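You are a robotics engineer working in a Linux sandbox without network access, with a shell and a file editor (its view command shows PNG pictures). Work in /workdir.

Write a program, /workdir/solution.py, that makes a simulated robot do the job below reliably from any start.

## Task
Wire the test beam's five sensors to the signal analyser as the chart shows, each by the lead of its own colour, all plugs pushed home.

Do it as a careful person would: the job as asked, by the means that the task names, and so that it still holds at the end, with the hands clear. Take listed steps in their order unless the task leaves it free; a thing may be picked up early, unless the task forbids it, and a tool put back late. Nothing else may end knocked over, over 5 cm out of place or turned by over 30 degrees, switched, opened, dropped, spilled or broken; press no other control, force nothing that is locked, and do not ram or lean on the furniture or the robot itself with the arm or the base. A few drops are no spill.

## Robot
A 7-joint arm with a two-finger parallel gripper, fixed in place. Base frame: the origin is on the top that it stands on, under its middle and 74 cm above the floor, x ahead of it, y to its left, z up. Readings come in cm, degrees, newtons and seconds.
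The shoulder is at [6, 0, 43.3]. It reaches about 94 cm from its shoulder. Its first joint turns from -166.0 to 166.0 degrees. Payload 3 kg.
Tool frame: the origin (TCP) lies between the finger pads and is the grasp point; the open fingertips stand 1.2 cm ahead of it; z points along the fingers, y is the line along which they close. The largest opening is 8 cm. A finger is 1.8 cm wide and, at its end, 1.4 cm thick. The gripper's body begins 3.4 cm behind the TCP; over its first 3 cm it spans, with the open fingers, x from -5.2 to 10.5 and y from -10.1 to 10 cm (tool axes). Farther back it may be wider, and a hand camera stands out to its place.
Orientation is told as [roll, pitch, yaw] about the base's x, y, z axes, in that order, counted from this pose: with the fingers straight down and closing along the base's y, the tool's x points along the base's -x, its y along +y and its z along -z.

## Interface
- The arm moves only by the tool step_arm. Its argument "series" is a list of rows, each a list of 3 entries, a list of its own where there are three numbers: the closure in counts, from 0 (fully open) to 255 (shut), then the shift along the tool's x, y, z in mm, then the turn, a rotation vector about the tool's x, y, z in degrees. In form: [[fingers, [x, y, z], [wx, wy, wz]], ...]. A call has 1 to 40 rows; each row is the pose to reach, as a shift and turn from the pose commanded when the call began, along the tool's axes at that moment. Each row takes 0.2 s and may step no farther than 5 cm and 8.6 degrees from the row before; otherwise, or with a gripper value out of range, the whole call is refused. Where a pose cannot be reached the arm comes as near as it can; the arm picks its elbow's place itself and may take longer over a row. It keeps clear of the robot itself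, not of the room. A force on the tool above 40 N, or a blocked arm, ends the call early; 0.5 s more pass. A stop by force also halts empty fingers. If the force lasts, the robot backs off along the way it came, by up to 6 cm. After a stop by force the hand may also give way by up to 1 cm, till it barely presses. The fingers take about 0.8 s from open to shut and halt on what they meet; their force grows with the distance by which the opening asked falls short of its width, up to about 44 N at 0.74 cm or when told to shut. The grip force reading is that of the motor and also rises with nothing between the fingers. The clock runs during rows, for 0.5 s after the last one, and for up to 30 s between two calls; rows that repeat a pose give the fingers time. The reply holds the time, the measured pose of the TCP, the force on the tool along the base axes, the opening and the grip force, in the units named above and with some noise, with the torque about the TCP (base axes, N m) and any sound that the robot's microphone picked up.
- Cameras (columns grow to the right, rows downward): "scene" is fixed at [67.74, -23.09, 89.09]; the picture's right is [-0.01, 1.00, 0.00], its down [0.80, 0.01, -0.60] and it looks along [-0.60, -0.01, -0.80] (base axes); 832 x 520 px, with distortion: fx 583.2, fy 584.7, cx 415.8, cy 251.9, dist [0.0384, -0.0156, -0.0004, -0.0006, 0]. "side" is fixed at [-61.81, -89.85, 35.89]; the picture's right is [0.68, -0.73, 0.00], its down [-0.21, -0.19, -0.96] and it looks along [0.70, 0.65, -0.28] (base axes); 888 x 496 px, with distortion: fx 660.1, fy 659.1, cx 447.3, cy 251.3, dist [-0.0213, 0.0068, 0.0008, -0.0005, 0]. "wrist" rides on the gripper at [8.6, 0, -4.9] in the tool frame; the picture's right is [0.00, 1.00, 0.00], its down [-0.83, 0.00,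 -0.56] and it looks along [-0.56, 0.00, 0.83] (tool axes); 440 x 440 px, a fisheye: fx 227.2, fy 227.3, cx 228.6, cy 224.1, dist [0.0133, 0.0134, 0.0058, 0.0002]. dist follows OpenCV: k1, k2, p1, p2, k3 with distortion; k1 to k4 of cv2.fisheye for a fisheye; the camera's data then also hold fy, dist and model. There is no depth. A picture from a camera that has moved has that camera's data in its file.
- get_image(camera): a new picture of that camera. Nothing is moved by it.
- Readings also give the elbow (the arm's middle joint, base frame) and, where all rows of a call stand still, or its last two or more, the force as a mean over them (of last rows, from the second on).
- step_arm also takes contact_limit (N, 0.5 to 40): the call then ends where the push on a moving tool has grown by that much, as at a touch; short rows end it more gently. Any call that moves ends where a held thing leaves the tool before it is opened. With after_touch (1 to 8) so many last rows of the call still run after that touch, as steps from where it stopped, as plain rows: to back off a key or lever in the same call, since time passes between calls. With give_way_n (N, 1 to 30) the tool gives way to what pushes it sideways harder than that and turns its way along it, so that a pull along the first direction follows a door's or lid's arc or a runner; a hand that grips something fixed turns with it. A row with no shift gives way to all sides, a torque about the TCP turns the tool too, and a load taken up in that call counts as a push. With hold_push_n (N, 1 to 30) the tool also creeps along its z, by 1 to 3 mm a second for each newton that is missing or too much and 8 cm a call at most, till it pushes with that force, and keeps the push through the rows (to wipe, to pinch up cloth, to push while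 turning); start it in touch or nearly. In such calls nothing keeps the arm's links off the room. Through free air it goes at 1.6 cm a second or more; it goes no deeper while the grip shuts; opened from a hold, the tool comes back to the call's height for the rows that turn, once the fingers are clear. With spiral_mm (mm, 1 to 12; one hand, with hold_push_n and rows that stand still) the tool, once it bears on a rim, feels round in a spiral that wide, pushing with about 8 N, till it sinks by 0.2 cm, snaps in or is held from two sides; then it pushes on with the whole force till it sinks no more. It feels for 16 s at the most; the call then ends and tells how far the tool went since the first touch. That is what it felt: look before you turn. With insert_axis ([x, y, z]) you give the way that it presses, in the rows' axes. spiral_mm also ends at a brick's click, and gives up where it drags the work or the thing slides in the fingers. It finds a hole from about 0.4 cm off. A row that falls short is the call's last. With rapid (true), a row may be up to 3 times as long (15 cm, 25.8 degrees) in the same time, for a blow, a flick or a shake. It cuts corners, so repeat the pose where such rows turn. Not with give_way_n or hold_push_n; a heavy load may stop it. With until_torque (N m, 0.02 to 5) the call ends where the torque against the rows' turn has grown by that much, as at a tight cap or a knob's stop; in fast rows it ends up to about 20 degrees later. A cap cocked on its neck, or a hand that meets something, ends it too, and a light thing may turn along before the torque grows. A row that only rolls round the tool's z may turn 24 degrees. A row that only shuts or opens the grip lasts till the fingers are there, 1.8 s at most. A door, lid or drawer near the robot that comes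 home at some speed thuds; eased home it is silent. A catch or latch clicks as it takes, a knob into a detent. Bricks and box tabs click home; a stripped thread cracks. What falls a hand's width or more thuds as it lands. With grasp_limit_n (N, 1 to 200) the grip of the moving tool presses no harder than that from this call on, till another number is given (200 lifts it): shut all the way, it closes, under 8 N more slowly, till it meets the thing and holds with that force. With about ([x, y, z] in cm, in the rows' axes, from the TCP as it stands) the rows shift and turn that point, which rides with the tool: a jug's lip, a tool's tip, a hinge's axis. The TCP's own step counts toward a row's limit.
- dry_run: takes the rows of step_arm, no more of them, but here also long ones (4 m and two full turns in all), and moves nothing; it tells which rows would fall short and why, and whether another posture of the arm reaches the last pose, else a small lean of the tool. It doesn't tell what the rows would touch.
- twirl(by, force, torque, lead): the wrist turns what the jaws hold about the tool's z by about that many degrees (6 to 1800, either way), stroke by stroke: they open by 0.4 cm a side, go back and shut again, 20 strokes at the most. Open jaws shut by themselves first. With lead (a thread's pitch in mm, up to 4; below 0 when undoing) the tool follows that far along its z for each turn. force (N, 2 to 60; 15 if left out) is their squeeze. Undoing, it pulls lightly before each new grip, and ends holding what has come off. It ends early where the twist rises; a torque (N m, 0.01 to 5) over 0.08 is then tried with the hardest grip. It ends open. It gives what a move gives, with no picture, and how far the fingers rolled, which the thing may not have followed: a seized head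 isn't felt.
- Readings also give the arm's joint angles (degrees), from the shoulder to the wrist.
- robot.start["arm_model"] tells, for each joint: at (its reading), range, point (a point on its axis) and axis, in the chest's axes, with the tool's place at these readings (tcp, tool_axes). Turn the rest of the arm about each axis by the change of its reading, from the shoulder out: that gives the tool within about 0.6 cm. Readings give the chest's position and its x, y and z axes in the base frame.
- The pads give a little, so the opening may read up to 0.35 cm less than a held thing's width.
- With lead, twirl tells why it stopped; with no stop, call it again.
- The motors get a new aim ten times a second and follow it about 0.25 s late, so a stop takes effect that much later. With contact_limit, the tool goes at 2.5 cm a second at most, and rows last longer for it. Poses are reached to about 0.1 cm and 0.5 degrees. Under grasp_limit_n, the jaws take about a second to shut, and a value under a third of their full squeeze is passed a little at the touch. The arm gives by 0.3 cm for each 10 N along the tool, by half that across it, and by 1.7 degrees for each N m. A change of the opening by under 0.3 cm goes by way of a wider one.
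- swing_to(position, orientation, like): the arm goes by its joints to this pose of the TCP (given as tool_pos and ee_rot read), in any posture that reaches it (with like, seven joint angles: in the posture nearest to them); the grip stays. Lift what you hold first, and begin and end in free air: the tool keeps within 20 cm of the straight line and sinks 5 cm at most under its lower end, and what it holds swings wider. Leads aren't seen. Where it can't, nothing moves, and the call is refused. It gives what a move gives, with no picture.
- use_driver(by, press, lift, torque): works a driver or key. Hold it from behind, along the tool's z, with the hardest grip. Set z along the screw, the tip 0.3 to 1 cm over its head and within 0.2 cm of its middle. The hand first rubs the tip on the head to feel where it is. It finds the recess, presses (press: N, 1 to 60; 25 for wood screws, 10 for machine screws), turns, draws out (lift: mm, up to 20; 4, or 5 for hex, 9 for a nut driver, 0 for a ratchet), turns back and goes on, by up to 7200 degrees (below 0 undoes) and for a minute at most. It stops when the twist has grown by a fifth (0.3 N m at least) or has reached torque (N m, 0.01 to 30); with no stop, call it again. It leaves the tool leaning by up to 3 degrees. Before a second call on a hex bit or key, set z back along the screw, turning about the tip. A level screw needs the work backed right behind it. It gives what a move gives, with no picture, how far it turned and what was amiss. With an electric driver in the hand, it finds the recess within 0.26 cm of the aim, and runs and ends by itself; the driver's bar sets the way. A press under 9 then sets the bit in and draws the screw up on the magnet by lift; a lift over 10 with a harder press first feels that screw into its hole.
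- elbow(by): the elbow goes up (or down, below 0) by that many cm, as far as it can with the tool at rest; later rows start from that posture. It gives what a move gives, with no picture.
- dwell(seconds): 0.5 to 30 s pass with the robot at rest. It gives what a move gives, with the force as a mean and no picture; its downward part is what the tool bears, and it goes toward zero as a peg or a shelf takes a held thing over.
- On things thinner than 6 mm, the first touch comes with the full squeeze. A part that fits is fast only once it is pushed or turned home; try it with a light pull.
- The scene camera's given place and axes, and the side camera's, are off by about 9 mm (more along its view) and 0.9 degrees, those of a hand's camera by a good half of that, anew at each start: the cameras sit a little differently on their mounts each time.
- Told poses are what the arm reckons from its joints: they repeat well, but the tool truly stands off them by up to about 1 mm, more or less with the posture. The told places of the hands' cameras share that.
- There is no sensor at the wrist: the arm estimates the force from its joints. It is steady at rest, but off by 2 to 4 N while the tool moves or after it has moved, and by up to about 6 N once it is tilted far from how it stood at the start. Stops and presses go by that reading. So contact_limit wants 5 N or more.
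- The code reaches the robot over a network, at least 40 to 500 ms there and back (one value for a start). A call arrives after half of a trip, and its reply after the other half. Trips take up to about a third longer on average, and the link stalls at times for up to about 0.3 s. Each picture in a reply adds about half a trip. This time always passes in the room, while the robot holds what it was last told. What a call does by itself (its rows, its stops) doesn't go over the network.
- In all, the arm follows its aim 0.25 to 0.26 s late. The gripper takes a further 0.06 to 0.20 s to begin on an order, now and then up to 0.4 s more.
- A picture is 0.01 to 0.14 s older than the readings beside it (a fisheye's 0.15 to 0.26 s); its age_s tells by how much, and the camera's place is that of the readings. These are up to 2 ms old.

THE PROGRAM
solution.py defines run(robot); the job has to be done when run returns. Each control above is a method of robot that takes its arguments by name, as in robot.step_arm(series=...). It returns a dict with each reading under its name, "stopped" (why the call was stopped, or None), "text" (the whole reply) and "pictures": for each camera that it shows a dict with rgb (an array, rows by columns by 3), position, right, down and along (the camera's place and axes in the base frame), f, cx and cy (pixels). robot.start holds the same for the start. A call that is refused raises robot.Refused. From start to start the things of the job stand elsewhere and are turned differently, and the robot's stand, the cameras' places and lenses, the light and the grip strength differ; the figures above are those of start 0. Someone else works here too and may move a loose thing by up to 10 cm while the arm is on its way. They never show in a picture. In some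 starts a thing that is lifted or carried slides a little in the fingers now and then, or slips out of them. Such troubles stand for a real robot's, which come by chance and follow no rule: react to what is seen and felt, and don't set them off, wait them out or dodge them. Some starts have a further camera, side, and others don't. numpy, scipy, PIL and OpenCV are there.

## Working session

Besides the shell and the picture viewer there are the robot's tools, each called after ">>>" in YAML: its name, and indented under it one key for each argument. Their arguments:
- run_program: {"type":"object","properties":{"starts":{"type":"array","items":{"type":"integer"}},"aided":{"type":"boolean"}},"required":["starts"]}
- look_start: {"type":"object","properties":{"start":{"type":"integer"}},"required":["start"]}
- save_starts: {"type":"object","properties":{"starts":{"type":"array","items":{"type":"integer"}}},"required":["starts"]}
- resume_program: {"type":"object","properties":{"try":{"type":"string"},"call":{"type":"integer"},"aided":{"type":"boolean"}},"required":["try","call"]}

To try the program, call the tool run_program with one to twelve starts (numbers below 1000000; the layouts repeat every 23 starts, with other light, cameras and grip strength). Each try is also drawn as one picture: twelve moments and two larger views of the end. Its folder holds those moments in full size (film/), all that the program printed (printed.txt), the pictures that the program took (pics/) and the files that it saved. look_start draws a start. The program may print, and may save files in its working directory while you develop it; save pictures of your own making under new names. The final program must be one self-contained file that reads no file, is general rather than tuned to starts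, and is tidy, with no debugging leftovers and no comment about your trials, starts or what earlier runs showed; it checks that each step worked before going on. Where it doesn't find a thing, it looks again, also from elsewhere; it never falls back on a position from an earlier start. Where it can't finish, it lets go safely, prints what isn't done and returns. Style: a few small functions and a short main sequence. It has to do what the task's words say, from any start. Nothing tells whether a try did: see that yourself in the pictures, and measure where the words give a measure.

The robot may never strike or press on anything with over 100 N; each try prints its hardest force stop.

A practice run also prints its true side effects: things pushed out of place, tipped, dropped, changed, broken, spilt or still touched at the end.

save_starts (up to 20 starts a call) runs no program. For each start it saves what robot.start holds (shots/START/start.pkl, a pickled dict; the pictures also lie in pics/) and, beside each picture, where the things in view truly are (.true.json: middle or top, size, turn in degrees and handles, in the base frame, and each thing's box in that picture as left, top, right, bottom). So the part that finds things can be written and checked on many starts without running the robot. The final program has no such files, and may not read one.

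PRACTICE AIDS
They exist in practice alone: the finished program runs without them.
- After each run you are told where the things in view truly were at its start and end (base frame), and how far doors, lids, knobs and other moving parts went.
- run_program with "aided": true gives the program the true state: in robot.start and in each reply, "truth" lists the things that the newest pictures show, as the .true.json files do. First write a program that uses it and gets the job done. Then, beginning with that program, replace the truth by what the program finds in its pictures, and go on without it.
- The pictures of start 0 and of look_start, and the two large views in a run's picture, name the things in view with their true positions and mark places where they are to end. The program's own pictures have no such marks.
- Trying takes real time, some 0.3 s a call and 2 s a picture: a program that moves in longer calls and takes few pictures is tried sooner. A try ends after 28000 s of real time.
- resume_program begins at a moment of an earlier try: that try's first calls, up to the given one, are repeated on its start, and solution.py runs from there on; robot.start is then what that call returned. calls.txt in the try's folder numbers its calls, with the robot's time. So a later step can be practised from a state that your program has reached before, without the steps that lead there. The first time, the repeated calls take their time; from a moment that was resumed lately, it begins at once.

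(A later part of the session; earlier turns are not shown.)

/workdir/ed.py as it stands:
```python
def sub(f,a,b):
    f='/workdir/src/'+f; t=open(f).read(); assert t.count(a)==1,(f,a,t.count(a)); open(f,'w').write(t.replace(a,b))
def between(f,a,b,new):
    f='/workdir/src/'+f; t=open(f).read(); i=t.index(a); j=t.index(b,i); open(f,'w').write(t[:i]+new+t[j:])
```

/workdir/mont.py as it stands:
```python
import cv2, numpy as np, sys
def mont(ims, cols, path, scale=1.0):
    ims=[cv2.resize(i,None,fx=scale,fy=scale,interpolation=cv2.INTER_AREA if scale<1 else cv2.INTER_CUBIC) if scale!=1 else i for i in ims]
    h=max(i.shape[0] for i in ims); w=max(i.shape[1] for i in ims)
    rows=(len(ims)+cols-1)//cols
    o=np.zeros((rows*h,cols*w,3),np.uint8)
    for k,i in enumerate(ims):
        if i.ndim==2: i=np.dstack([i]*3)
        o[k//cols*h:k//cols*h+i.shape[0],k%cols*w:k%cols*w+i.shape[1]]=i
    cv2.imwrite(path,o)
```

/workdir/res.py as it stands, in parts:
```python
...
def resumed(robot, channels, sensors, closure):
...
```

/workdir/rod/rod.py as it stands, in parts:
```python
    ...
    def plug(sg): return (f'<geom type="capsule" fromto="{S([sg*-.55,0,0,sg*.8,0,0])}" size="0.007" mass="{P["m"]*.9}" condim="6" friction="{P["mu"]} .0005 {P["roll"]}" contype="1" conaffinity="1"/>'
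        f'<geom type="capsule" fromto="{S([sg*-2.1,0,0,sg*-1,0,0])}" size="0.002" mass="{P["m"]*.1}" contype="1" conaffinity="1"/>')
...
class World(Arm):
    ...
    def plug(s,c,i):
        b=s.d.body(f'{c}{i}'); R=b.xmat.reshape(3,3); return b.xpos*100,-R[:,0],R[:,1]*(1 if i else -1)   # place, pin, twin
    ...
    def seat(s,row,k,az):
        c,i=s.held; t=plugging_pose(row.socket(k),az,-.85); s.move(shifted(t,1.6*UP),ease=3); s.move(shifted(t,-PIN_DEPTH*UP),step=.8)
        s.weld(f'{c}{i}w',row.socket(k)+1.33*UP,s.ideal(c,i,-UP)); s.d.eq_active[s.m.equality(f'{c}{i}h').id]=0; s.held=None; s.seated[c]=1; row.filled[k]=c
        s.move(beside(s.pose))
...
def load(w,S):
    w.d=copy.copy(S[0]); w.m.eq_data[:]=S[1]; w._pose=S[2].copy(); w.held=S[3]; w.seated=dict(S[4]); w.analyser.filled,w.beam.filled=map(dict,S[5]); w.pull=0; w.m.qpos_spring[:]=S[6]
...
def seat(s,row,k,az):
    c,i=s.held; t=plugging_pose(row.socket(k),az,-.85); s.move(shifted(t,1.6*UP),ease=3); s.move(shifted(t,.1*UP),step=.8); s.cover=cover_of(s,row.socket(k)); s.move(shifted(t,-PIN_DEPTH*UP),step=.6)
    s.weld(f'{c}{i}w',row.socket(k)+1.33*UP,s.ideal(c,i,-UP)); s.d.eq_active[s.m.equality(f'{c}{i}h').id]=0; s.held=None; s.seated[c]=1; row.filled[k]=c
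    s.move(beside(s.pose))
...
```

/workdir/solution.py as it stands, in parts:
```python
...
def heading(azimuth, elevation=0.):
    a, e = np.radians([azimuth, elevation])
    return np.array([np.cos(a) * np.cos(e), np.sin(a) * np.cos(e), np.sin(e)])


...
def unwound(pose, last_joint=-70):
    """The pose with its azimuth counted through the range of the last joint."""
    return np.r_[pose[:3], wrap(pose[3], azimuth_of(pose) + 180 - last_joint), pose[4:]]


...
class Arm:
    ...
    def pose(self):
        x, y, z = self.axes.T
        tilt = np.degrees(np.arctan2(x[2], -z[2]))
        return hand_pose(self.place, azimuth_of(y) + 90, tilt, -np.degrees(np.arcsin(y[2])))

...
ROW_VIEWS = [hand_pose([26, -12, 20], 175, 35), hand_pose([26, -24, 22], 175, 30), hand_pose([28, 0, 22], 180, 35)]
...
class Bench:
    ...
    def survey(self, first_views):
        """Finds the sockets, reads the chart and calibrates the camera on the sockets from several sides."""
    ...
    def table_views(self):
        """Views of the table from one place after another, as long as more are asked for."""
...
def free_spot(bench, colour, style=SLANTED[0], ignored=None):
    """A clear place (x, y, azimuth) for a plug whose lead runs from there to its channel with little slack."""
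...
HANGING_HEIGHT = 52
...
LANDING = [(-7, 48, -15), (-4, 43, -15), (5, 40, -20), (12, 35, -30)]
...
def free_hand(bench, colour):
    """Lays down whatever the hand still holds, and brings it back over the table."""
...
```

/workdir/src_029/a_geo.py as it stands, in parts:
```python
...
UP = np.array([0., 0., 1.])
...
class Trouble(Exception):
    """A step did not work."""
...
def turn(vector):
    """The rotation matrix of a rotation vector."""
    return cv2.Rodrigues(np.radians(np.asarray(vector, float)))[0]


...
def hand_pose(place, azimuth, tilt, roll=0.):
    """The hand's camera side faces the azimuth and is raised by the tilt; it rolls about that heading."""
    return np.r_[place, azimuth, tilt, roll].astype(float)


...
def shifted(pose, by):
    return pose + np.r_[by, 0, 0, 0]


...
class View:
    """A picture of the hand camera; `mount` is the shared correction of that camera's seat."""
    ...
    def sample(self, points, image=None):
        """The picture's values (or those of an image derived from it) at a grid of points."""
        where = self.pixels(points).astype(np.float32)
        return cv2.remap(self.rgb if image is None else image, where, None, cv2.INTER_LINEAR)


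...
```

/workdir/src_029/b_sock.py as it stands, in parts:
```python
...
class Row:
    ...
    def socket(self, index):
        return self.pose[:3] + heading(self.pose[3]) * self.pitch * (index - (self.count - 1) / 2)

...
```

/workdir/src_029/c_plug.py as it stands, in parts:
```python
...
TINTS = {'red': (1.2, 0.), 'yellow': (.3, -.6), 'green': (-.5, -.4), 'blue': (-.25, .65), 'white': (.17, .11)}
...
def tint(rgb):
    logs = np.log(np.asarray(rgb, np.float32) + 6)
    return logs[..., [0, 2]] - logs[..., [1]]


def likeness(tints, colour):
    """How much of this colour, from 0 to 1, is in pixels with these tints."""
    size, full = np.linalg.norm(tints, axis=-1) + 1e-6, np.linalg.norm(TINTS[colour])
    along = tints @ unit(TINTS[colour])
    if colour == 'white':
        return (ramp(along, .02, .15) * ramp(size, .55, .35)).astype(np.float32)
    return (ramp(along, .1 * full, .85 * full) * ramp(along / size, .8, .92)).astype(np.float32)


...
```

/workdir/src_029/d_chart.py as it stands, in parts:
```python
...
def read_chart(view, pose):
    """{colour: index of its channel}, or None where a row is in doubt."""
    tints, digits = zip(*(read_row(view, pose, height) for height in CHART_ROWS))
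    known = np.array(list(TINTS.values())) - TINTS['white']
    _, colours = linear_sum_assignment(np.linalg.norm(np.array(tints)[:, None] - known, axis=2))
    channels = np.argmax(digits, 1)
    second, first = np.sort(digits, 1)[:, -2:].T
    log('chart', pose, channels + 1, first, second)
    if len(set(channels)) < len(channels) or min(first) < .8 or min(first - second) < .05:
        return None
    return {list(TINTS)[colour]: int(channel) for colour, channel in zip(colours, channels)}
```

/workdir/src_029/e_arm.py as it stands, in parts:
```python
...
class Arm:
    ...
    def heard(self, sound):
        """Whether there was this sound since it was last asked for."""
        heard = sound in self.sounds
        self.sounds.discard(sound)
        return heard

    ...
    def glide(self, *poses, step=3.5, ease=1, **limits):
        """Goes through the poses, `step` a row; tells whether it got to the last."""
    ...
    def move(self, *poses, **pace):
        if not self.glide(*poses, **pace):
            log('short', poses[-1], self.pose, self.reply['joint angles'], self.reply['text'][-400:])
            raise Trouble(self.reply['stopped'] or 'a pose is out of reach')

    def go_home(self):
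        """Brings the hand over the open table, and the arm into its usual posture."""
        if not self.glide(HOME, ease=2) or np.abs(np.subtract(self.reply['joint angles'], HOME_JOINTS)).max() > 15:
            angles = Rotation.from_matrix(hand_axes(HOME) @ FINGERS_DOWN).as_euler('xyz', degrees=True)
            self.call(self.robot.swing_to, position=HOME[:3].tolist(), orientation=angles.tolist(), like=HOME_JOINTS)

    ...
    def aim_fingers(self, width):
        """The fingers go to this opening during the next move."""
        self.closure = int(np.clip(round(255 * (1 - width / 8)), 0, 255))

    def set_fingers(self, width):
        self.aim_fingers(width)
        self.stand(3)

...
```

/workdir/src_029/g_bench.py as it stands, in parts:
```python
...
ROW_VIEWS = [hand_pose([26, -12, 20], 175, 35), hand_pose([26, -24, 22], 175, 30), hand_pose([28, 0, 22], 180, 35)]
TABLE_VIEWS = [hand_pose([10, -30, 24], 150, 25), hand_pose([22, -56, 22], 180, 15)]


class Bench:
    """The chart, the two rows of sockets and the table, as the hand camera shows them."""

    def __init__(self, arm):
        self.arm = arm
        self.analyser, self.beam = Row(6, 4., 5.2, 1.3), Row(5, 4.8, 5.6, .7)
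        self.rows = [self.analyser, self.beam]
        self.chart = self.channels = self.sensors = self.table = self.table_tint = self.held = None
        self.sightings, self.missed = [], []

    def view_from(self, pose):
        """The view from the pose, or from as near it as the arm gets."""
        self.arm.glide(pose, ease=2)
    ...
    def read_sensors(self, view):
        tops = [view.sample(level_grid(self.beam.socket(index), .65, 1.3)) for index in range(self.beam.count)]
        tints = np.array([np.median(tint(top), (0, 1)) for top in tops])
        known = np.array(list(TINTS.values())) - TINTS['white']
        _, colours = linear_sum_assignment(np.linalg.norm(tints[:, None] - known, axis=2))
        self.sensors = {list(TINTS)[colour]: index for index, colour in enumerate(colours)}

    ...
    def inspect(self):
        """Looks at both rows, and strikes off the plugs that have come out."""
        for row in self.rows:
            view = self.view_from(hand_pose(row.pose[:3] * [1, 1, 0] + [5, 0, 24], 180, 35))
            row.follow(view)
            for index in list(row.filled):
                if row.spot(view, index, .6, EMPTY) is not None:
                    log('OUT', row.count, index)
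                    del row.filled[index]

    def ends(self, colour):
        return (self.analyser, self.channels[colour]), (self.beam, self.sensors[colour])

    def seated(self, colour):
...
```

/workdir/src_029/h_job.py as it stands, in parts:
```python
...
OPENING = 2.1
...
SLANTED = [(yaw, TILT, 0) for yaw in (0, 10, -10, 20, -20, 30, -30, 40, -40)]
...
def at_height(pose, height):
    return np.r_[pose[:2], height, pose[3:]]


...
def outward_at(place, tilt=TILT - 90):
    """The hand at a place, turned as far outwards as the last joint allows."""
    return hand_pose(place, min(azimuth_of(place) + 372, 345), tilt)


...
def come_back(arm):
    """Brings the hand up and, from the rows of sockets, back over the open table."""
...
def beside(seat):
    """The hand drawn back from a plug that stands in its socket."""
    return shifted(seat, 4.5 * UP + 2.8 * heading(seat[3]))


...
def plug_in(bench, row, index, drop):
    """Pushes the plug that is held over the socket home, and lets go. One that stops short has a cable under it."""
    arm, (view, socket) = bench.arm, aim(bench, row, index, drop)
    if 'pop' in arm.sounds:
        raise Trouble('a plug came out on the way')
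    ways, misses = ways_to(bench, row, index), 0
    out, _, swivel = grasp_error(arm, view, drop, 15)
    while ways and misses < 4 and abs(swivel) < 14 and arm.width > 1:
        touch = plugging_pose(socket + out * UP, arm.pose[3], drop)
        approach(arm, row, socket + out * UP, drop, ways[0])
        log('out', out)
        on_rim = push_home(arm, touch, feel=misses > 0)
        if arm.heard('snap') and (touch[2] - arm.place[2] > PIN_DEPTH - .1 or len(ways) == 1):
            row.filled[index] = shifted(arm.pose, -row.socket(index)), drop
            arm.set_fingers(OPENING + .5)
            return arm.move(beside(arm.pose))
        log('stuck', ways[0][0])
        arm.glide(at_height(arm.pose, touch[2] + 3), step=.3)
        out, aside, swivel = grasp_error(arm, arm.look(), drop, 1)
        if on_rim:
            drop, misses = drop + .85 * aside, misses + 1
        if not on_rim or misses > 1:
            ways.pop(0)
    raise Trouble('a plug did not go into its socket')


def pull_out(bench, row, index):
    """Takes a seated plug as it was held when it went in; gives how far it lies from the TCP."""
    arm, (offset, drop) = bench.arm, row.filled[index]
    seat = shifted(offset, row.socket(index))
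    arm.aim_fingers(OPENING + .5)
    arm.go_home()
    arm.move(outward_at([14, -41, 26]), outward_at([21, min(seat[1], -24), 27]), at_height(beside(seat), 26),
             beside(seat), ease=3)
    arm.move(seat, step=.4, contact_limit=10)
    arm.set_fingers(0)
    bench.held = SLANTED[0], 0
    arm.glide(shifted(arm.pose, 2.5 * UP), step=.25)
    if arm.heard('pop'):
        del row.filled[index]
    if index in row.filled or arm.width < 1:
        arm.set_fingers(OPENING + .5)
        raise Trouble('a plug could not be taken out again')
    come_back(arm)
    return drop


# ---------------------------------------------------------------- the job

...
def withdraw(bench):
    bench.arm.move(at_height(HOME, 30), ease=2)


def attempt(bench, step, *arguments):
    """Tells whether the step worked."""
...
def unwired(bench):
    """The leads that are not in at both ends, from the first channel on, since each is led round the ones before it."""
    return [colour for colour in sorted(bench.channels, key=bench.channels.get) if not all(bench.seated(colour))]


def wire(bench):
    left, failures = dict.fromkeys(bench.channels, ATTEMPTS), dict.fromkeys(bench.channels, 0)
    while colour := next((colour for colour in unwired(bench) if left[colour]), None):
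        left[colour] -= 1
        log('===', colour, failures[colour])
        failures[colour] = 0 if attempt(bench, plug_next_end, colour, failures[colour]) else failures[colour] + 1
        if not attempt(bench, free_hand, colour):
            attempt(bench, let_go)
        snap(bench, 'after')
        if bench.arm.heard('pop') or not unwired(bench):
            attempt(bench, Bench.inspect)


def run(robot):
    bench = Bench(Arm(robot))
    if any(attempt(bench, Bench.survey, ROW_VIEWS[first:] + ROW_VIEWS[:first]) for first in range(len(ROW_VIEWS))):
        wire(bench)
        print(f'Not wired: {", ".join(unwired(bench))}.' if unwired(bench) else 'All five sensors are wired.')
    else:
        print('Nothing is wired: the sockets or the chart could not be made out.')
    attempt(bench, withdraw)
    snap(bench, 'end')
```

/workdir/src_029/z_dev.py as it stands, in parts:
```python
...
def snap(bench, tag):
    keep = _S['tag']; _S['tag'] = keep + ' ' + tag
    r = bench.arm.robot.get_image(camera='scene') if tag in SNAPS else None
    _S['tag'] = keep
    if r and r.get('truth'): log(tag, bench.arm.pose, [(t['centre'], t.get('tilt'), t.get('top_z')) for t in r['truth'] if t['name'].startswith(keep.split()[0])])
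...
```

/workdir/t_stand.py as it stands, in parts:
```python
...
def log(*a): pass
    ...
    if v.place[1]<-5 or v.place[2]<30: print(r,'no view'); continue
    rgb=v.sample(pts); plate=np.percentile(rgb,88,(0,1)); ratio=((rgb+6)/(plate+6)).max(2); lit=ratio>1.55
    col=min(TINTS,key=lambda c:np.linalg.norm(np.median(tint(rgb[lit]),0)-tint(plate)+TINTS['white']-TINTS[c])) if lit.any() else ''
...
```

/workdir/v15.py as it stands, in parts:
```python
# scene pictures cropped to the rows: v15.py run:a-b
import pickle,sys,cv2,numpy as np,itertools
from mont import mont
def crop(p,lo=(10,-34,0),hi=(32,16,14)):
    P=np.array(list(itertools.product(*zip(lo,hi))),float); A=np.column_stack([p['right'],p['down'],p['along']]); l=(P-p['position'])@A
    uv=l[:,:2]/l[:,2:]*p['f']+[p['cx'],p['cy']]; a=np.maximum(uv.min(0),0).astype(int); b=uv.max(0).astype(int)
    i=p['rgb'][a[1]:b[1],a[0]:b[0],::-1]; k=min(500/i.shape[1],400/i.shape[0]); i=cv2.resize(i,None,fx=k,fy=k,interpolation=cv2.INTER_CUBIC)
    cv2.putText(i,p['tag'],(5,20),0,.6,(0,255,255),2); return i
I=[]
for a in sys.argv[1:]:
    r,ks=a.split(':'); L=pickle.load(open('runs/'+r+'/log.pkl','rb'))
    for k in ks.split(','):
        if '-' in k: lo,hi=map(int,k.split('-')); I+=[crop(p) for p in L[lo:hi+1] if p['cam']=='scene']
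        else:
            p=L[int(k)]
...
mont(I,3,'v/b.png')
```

View /workdir/v/b.png

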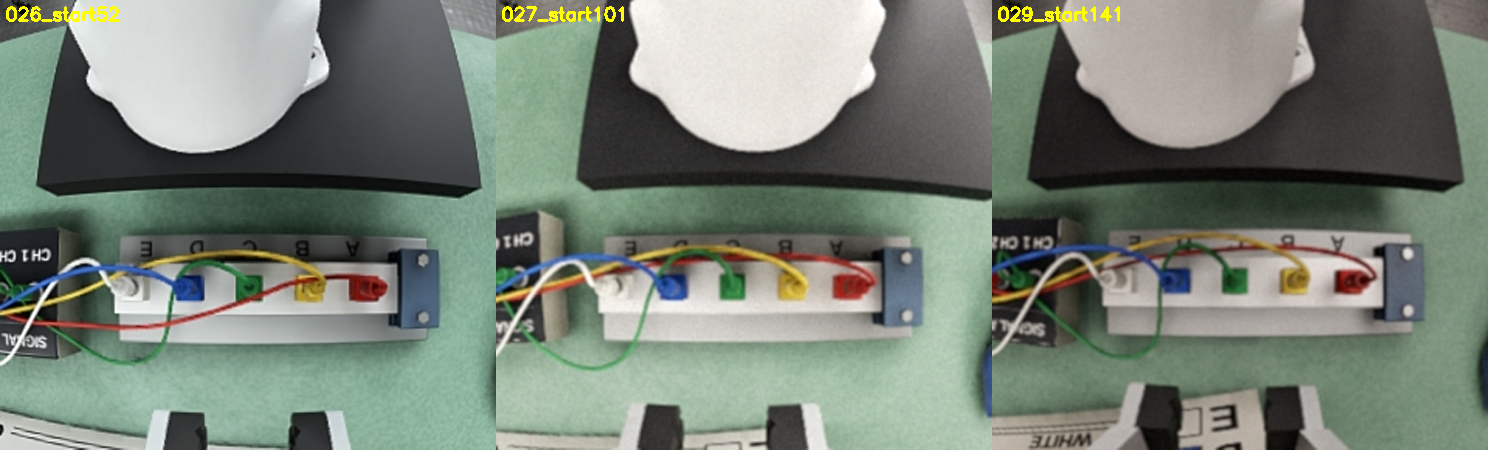

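```bash
cd /workdir && python - <<'E'
from ed import *
sub('g_bench.py','''TABLE_VIEWS = [hand_pose([10, -30, 24], 150, 25), hand_pose([22, -56, 22], 180, 15)]
''','''TABLE_VIEWS = [hand_pose([10, -30, 24], 150, 25), hand_pose([22, -56, 22], 180, 15)]
# The front edge of the dark plate that the robot stands on
PLATE_EDGE = (np.r_[np.linspace([14.1, 0, 10], [14.7, 0, 10], 7), np.linspace([14.7, 0, 9.7], [14.7, 0, 7.3], 9)][:, None]
              + np.linspace([0, -12.8, 0], [0, 6, 0], 189))


def lead_on_plate(view):
    """The colour of a lead that the view shows before the plate's edge, or None."""
    rgb = view.sample(PLATE_EDGE)
    plate = np.percentile(rgb, 85, (0, 1))
    lead = rgb[((rgb + 6) / (plate + 6)).max(2) > 1.65]
    if len(lead) < 15:
        return None
    return list(TINTS)[tint_gaps([np.median(tint(lead), 0) - tint(plate)]).argmin()]
''')
sub('c_plug.py','''def likeness(tints, colour):''','''def tint_gaps(tints):
    """How far each of the tints, counted from white, is from each of the colours."""
    return np.linalg.norm(np.array(tints)[:, None] + TINTS['white'] - list(TINTS.values()), axis=2)


def likeness(tints, colour):''')
sub('g_bench.py','''        tints = np.array([np.median(tint(top), (0, 1)) for top in tops])
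        known = np.array(list(TINTS.values())) - TINTS['white']
        _, colours = linear_sum_assignment(np.linalg.norm(tints[:, None] - known, axis=2))
''','''        _, colours = linear_sum_assignment(tint_gaps([np.median(tint(top), (0, 1)) for top in tops]))
''')
sub('d_chart.py','''    known = np.array(list(TINTS.values())) - TINTS['white']
    _, colours = linear_sum_assignment(np.linalg.norm(np.array(tints)[:, None] - known, axis=2))
''','''    _, colours = linear_sum_assignment(tint_gaps(tints))
''')
sub('g_bench.py','''self.table = self.table_tint = self.held = None''','''self.table = self.table_tint = self.held = self.on_plate = None''')
sub('g_bench.py','''        """Looks at both rows, and strikes off the plugs that have come out."""''','''        """Looks at both rows, strikes off the plugs that have come out, and notes a lead that touches the robot."""''')
sub('g_bench.py','''                    del row.filled[index]

    def ends''','''                    del row.filled[index]
        self.on_plate = lead_on_plate(view)
        log('on plate', self.on_plate)

    def ends''')
between('h_job.py','def pull_out(','# ---------------------------------------------------------------- the job','''def seat_pose(row, index, angle=0):
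    """The hand as it was when this plug went in, turned about the plug."""
    offset, _ = row.filled[index]
    return hand_pose(row.socket(index) + turn(angle * UP) @ offset[:3], offset[3] + angle, *offset[4:])


def reach_for(arm, seat):
    arm.aim_fingers(OPENING + .5)
    arm.go_home()
    arm.move(outward_at([14, -41, 26]), outward_at([21, min(seat[1], -24), 27]), at_height(beside(seat), 26),
             beside(seat), ease=3)
    arm.move(seat, step=.4, contact_limit=10)


def pull_out(bench, row, index):
    """Takes a seated plug as it was held when it went in; gives how far it lies from the TCP."""
    arm, (_, drop) = bench.arm, row.filled[index]
    reach_for(arm, seat_pose(row, index))
    arm.set_fingers(0)
    bench.held = SLANTED[0], 0
    arm.glide(shifted(arm.pose, 2.5 * UP), step=.25)
    if arm.heard('pop'):
        del row.filled[index]
    if index in row.filled or arm.width < 1:
        arm.set_fingers(OPENING + .5)
        raise Trouble('a plug could not be taken out again')
    come_back(arm)
    return drop


def untwist(bench, row, index):
    """Swivels a seated plug against the twist that makes its lead bow out towards the robot."""
    arm, (first, middle, last) = bench.arm, (seat_pose(row, index, angle) for angle in (-12, 0, 12))
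    reach_for(arm, middle)
    for _ in range(5):
        arm.move(first, contact_limit=12)
        arm.set_fingers(0)
        arm.glide(middle, last, contact_limit=15)
        arm.set_fingers(OPENING + .5)
    arm.move(middle, beside(middle))


''')
sub('h_job.py','''def run(robot):''','''def clear_plate(bench):
    for _ in range(3):
        if bench.on_plate and not unwired(bench):
            attempt(bench, untwist, *bench.ends(bench.on_plate)[1])
            attempt(bench, free_hand, bench.on_plate)
            snap(bench, 'after')
            attempt(bench, Bench.inspect)
            wire(bench)


def run(robot):''')
sub('h_job.py','''        wire(bench)
        print(f''','''        wire(bench)
        clear_plate(bench)
        print(f''')
sub('h_job.py','''drop, misses = drop + .85 * aside, misses + 1''','''drop, misses = drop + .85 * aside * (abs(aside) > .3), misses + 1''')
E
python - <<'E'
t=open('/workdir/t_stand.py').read()
i=t.index("    rgb=v.sample(pts)")
t=t[:i]+'''    rgb=v.sample(PLATE_EDGE); print(r[5:],lead_on_plate(v) or '',round(float(((rgb+6)/(np.percentile(rgb,85,(0,1))+6)).max()),2),end=' | ')
'''
open('/workdir/t_stand.py','w').write(t)
E
python t_stand.py runs/026_start* runs/027_start* runs/029_start* runs/033_start157 | sed 's/_start/:/g'
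cat > exp/e45.py <<'E'

def run(robot):
    b, v = resumed(robot, [0, 1, 2, 3, 5], range(5), 173)
    b.inspect()
    clear_plate(b)
    withdraw(b); snap(b, 'end')
E
python res.py exp/e45.py 029_start157:317
```

```text
026:47  1.55 | 026:49  1.22 | 026:50  1.25 | 026:52 white 2.37 | 026:54  1.29 | 026:56  1.35 | 026:57  1.36 | 026:59  1.37 | 026:60  1.3 | 026:61  1.25 | 026:62  1.47 | 026:68  1.17 | 027:101  1.77 | 027:103  1.43 | 027:104  1.28 | 027:107 white 1.79 | runs/027:109 no view
027:110  1.24 | 027:111  1.18 | 027:112  1.45 | 027:113  1.34 | 027:115  1.21 | 027:117  1.25 | runs/027:122 no view
029:109  1.36 | 029:111  1.2 | 029:117  1.33 | 029:122  1.51 | 029:139  1.35 | 029:140  1.22 | 029:141  1.5 | 029:145  1.54 | 029:147  1.65 | 029:149  1.45 | 029:155  1.47 | 029:157 yellow 3.28 | 033:157 yellow 3.21 | {(27.39, 3.41, 24.06): ([[-0.39, 0.01, -0.33, 0.15, -0.43, -0.08], [22.18, -25.14, 5.25, -92.79], [22.44, 3.46, 5.68, -89.98], [37.28, -11.94, -2.75]], [])}
```

>>> resume_program:
  try: "029_start157"
  call: 317
  aided: true

```text
start 157: the program ran to its end; ended at 902 s after 76 calls; force stops 0; side effects: none; picture: runs/034_start157/film.png
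truly, at the start (base frame, cm): red lead middle [-7.1, -31.8, 0.3]; red plug middle [-8.8, -18.9, 0.7], turned 180.0 degrees; red plug middle [-4.8, -18.9, 0.7], turned 0.0 degrees; yellow lead middle [9.3, -61.0, 0.3]; yellow plug middle [-3.6, -62.9, 0.7], turned -90.0 degrees; yellow plug middle [-3.6, -58.9, 0.7], turned 90.0 degrees; green lead middle [0.0, -31.9, 0.3]; green plug middle [-2.0, -18.9, 0.7], turned 180.0 degrees; green plug middle [2.0, -18.9, 0.7], turned 0.0 degrees; blue lead middle [10.0, -53.5, 0.3]; blue plug middle [-2.9, -55.4, 0.7], turned -91.0 degrees; blue plug middle [-2.9, -51.4, 0.7], turned 89.0 degrees; white lead middle [7.2, -33.8, 0.3]; white plug middle [4.9, -20.9, 0.7], turned -180.0 degrees; white plug middle [8.9, -20.8, 0.7], turned 1.0 degrees
truly, at the end (base frame, cm): red lead middle [21.7, -5.3, 7.2]; red plug middle [22.5, -19.2, 6.5], turned 165.0 degrees; red plug middle [22.5, 13.0, 6.9], turned 132.0 degrees; yellow lead middle [20.0, -7.1, 9.1]; yellow plug middle [22.4, -23.2, 6.5], turned 162.0 degrees; yellow plug middle [22.5, 8.2, 7.0], turned 45.0 degrees; green lead middle [24.5, -7.8, 5.9]; green plug middle [22.7, -15.2, 6.5], turned 169.0 degrees; green plug middle [22.5, 3.4, 6.9], turned 152.0 degrees; blue lead middle [23.0, -19.9, 8.4]; blue plug middle [21.8, -35.2, 6.5], turned 171.0 degrees; blue plug middle [22.5, -1.4, 6.9], turned 139.0 degrees; white lead middle [25.0, -19.1, 7.0]; white plug middle [22.5, -6.2, 6.9], turned -106.0 degrees; white plug middle [22.2, -27.2, 6.5], turned 157.0 degrees; signal analyser middle [22.3, -25.2, 2.6], turned -93.0 degrees
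```

```bash
cd /workdir; cut -c1-100 runs/034_start157/log.txt | head; python v15.py 034_start157:1,4,7,2,5,8 ; cp v/b.png v/a.png; python - <<'E'
import pickle,cv2,numpy as np,glob,re
exec(''.join(open(f).read() for f in sorted(glob.glob('/workdir/src/[a-g]_*.py'))))
I=[]
for r in ('026_start52','027_start107','027_start101','029_start157'):
    L=pickle.load(open(f'/workdir/runs/{r}/log.pkl','rb')); l=[x for x in open(f'/workdir/runs/{r}/log.txt') if '] survey' in x]
    mount=np.array([float(y) for y in re.findall(r'\[([-\d\. ]+)\]',l[0])[0].split()])
    v=View([p for p in L if p['cam']=='wrist'][-1],mount)
    I.append(cv2.resize(np.clip(v.sample(PLATE_EDGE)*2,0,255).astype(np.uint8)[...,::-1],(1200,80),interpolation=cv2.INTER_NEAREST))
a=cv2.imread('/workdir/v/a.png'); cv2.imwrite('/workdir/v/b.png',np.vstack([a[:,:1200]]+I))
E
```

```text
[756 c6 p2] on plate yellow
[817 c34 p3] after [ 13.88 -40.89  26.05 -59.19 -45.1   -0.21] [([25.0, -19.1, 7.0], None, 10.9), ([
[827 c40 p5] on plate yellow
[888 c68 p6] after [ 14.   -40.96  26.05 -59.2  -45.    -0.  ] [([25.0, -19.1, 7.0], None, 10.9), ([
[898 c74 p8] on plate None
[902 c76 p9] end [ 14.15 -41.07  30.17 180.07  20.     0.19] [([25.0, -19.1, 7.0], None, 10.9), ([22
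[902 c76 p9] real 257.11
```

View /workdir/v/b.png

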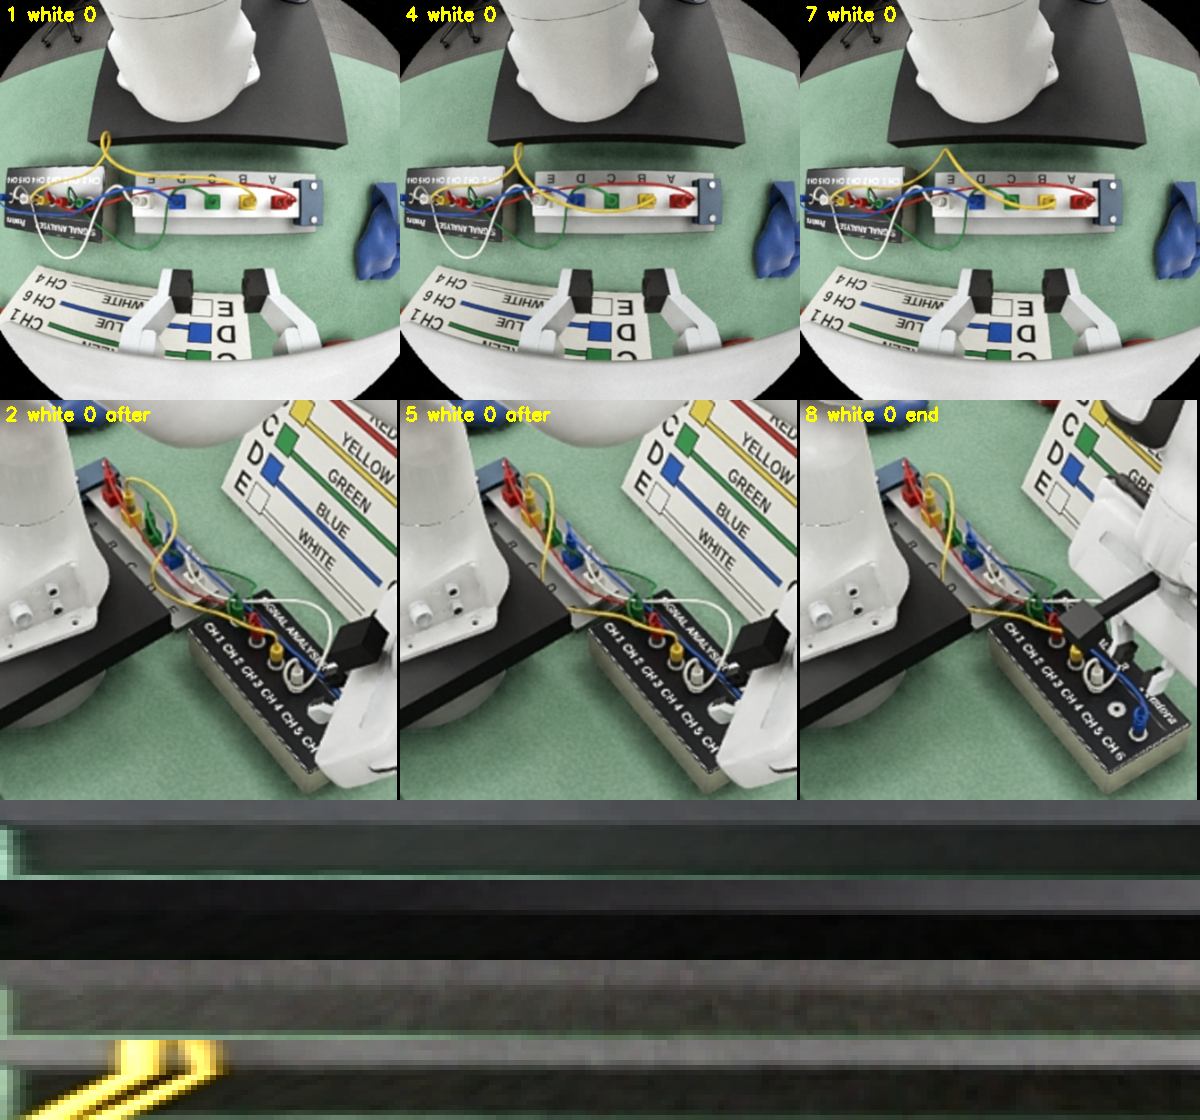

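```bash
cd /workdir && python - <<'E'
from ed import *
between('g_bench.py','PLATE_EDGE = ','def lead_on_plate','''PLATE_EDGE = (np.r_[np.linspace([13.9, 0, 10], [14.7, 0, 10], 9), np.linspace([14.7, 0, 9.7], [14.7, 0, 7.7], 7)][:, None]
              + np.linspace([0, -12.4, 0], [0, 6, 0], 185))


''')
sub('g_bench.py','np.percentile(rgb, 85, (0, 1))','np.percentile(rgb[:6], 82, (0, 1))')
sub('g_bench.py','> 1.65]','> 1.6]')
E
sed -i 's/np.percentile(rgb,85,(0,1))/np.percentile(rgb[:6],82,(0,1))/' t_stand.py; python t_stand.py runs/026_start* runs/027_start* runs/029_start* runs/033_start157 | sed 's/_start/:/g'; echo; grep -E "plugs (green|red)|close|spot" runs/029_start155/log.txt runs/029_start109/log.txt | head -0; for r in 155 109; do grep -E "plugs red|close|spot" runs/029_start$r/log.txt | head -7 | cut -c1-200; done; python v5.py 6 029_start155:6,9,13,14 029_start109:6,9
```

```text
026:47  1.14 | 026:49  1.1 | 026:50  1.17 | 026:52  1.06 | 026:54  1.15 | 026:56  1.13 | 026:57  1.12 | 026:59  1.11 | 026:60  1.15 | 026:61  1.08 | 026:62  1.1 | 026:68  1.1 | 027:101  1.26 | 027:103  1.15 | 027:104  1.17 | 027:107  1.26 | runs/027:109 no view
027:110  1.13 | 027:111  1.1 | 027:112  1.24 | 027:113  1.15 | 027:115  1.16 | 027:117  1.15 | runs/027:122 no view
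029:109  1.17 | 029:111  1.09 | 029:117  1.22 | 029:122  1.14 | 029:139  1.14 | 029:140  1.13 | 029:141  1.24 | 029:145  1.18 | 029:147  1.18 | 029:149  1.25 | 029:155  1.19 | 029:157 yellow 3.05 | 033:157 yellow 3.01 | 
[60 c26 p8] close [ -3.93 -16.92  61.5 ] 0.92 (10, 45, 0)
[70 c30 p8] spot [  1.93 -50.71 235.  ]
[144 c53 p12] close [  1.77 -48.65 241.5 ] 0.93 (0, 45, 0)
[199 c73 p15] plugs red [array([ -3.88, -35.85,  48.  ,   0.89]), array([-10.  , -24.22,  78.  ,   0.79])]
[208 c76 p16] close [ -3.73 -35.8   46.5 ] 0.91 (0, 45, 0)
[220 c80 p16] spot [  2.85 -53.07 235.  ]
[273 c96 p19] plugs red [array([  1.65, -52.3 , 240.  ,   0.86]), array([ 25.1 , -21.62, 199.5 ,   0.65])]
[50 c26 p8] close [ -3.83 -16.95  61.5 ] 0.92 (10, 45, 0)
[59 c30 p8] spot [  2.03 -50.71 235.  ]
[115 c49 p12] close [  2.95 -47.35 240.  ] 0.88 (0, 45, 0)
[163 c69 p15] plugs red [array([ -4.6 , -29.87, 100.5 ,   0.85]), array([-10.28, -23.75,  93.75,   0.78])]
[170 c72 p16] close [ -4.48 -30.05  97.5 ] 0.92 (0, 45, 0)
[180 c76 p16] spot [  2.94 -53.06 235.  ]
[229 c93 p19] plugs red [array([  0.6 , -51.5 , 239.25,   0.86]), array([ 25.87, -22.07, 254.25,   0.65]), array([ 24.22, -16.57,  51.  ,   0.56])]
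```

View /workdir/v/b.png

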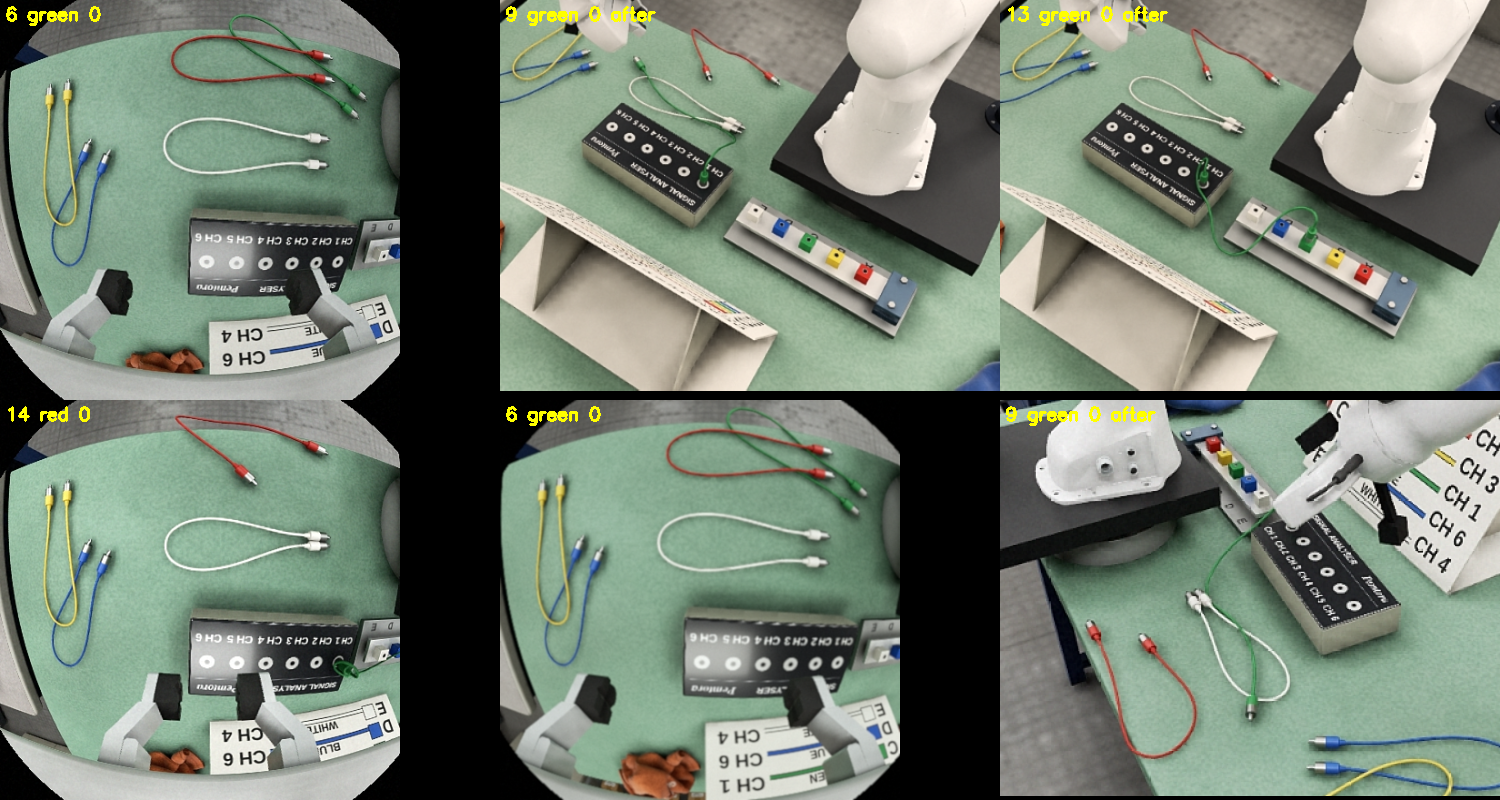

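```bash
cd /workdir && cat > exp/e46.py <<'E'

def lay_out(bench, colour, above):
    arm, spot = bench.arm, free_spot(bench, colour, ignored=colour)
    start = unwound(arm.pose)
    middle = np.clip(start[:2] - 14 * heading(start[3])[:2], [VAR, -60], [10, -37 - 6 * (start[3] > 200)])
    arm.move(hand_pose([*middle, HANGING_HEIGHT], min(start[3], 200), min(start[4], 20)), step=2.5, ease=6)
    ways = [outward_at(np.r_[spot[:2], height] - past * heading(spot[2]), tilt) for past, height, tilt in LANDING]
    ways = [shifted(pose, 3.5 * heading(pose[3])) for pose in ways]
    arm.move(at_height(ways[0], HANGING_HEIGHT - 2), step=2, ease=6)
    arm.move(*ways[1:], step=1.5, ease=4)
    arm.move(at_height(shifted(above, 4 * heading(spot[2])), 24), above, step=2, ease=4)

def run(robot):
    global VAR
    VAR = [2, 7][int(robot.start['pictures']['wrist']['rgb'].sum()) % 2]
    log('VAR', VAR)
    bench = Bench(Arm(robot))
    bench.survey(ROW_VIEWS)
    attempt(bench, plug_next_end, 'green', 0)
    free_hand(bench, 'green')
    next(bench.table_views())
E
cat src/[a-y]_*.py exp/e46.py src/z_dev.py > solution.py
```

```text
(no output)
```

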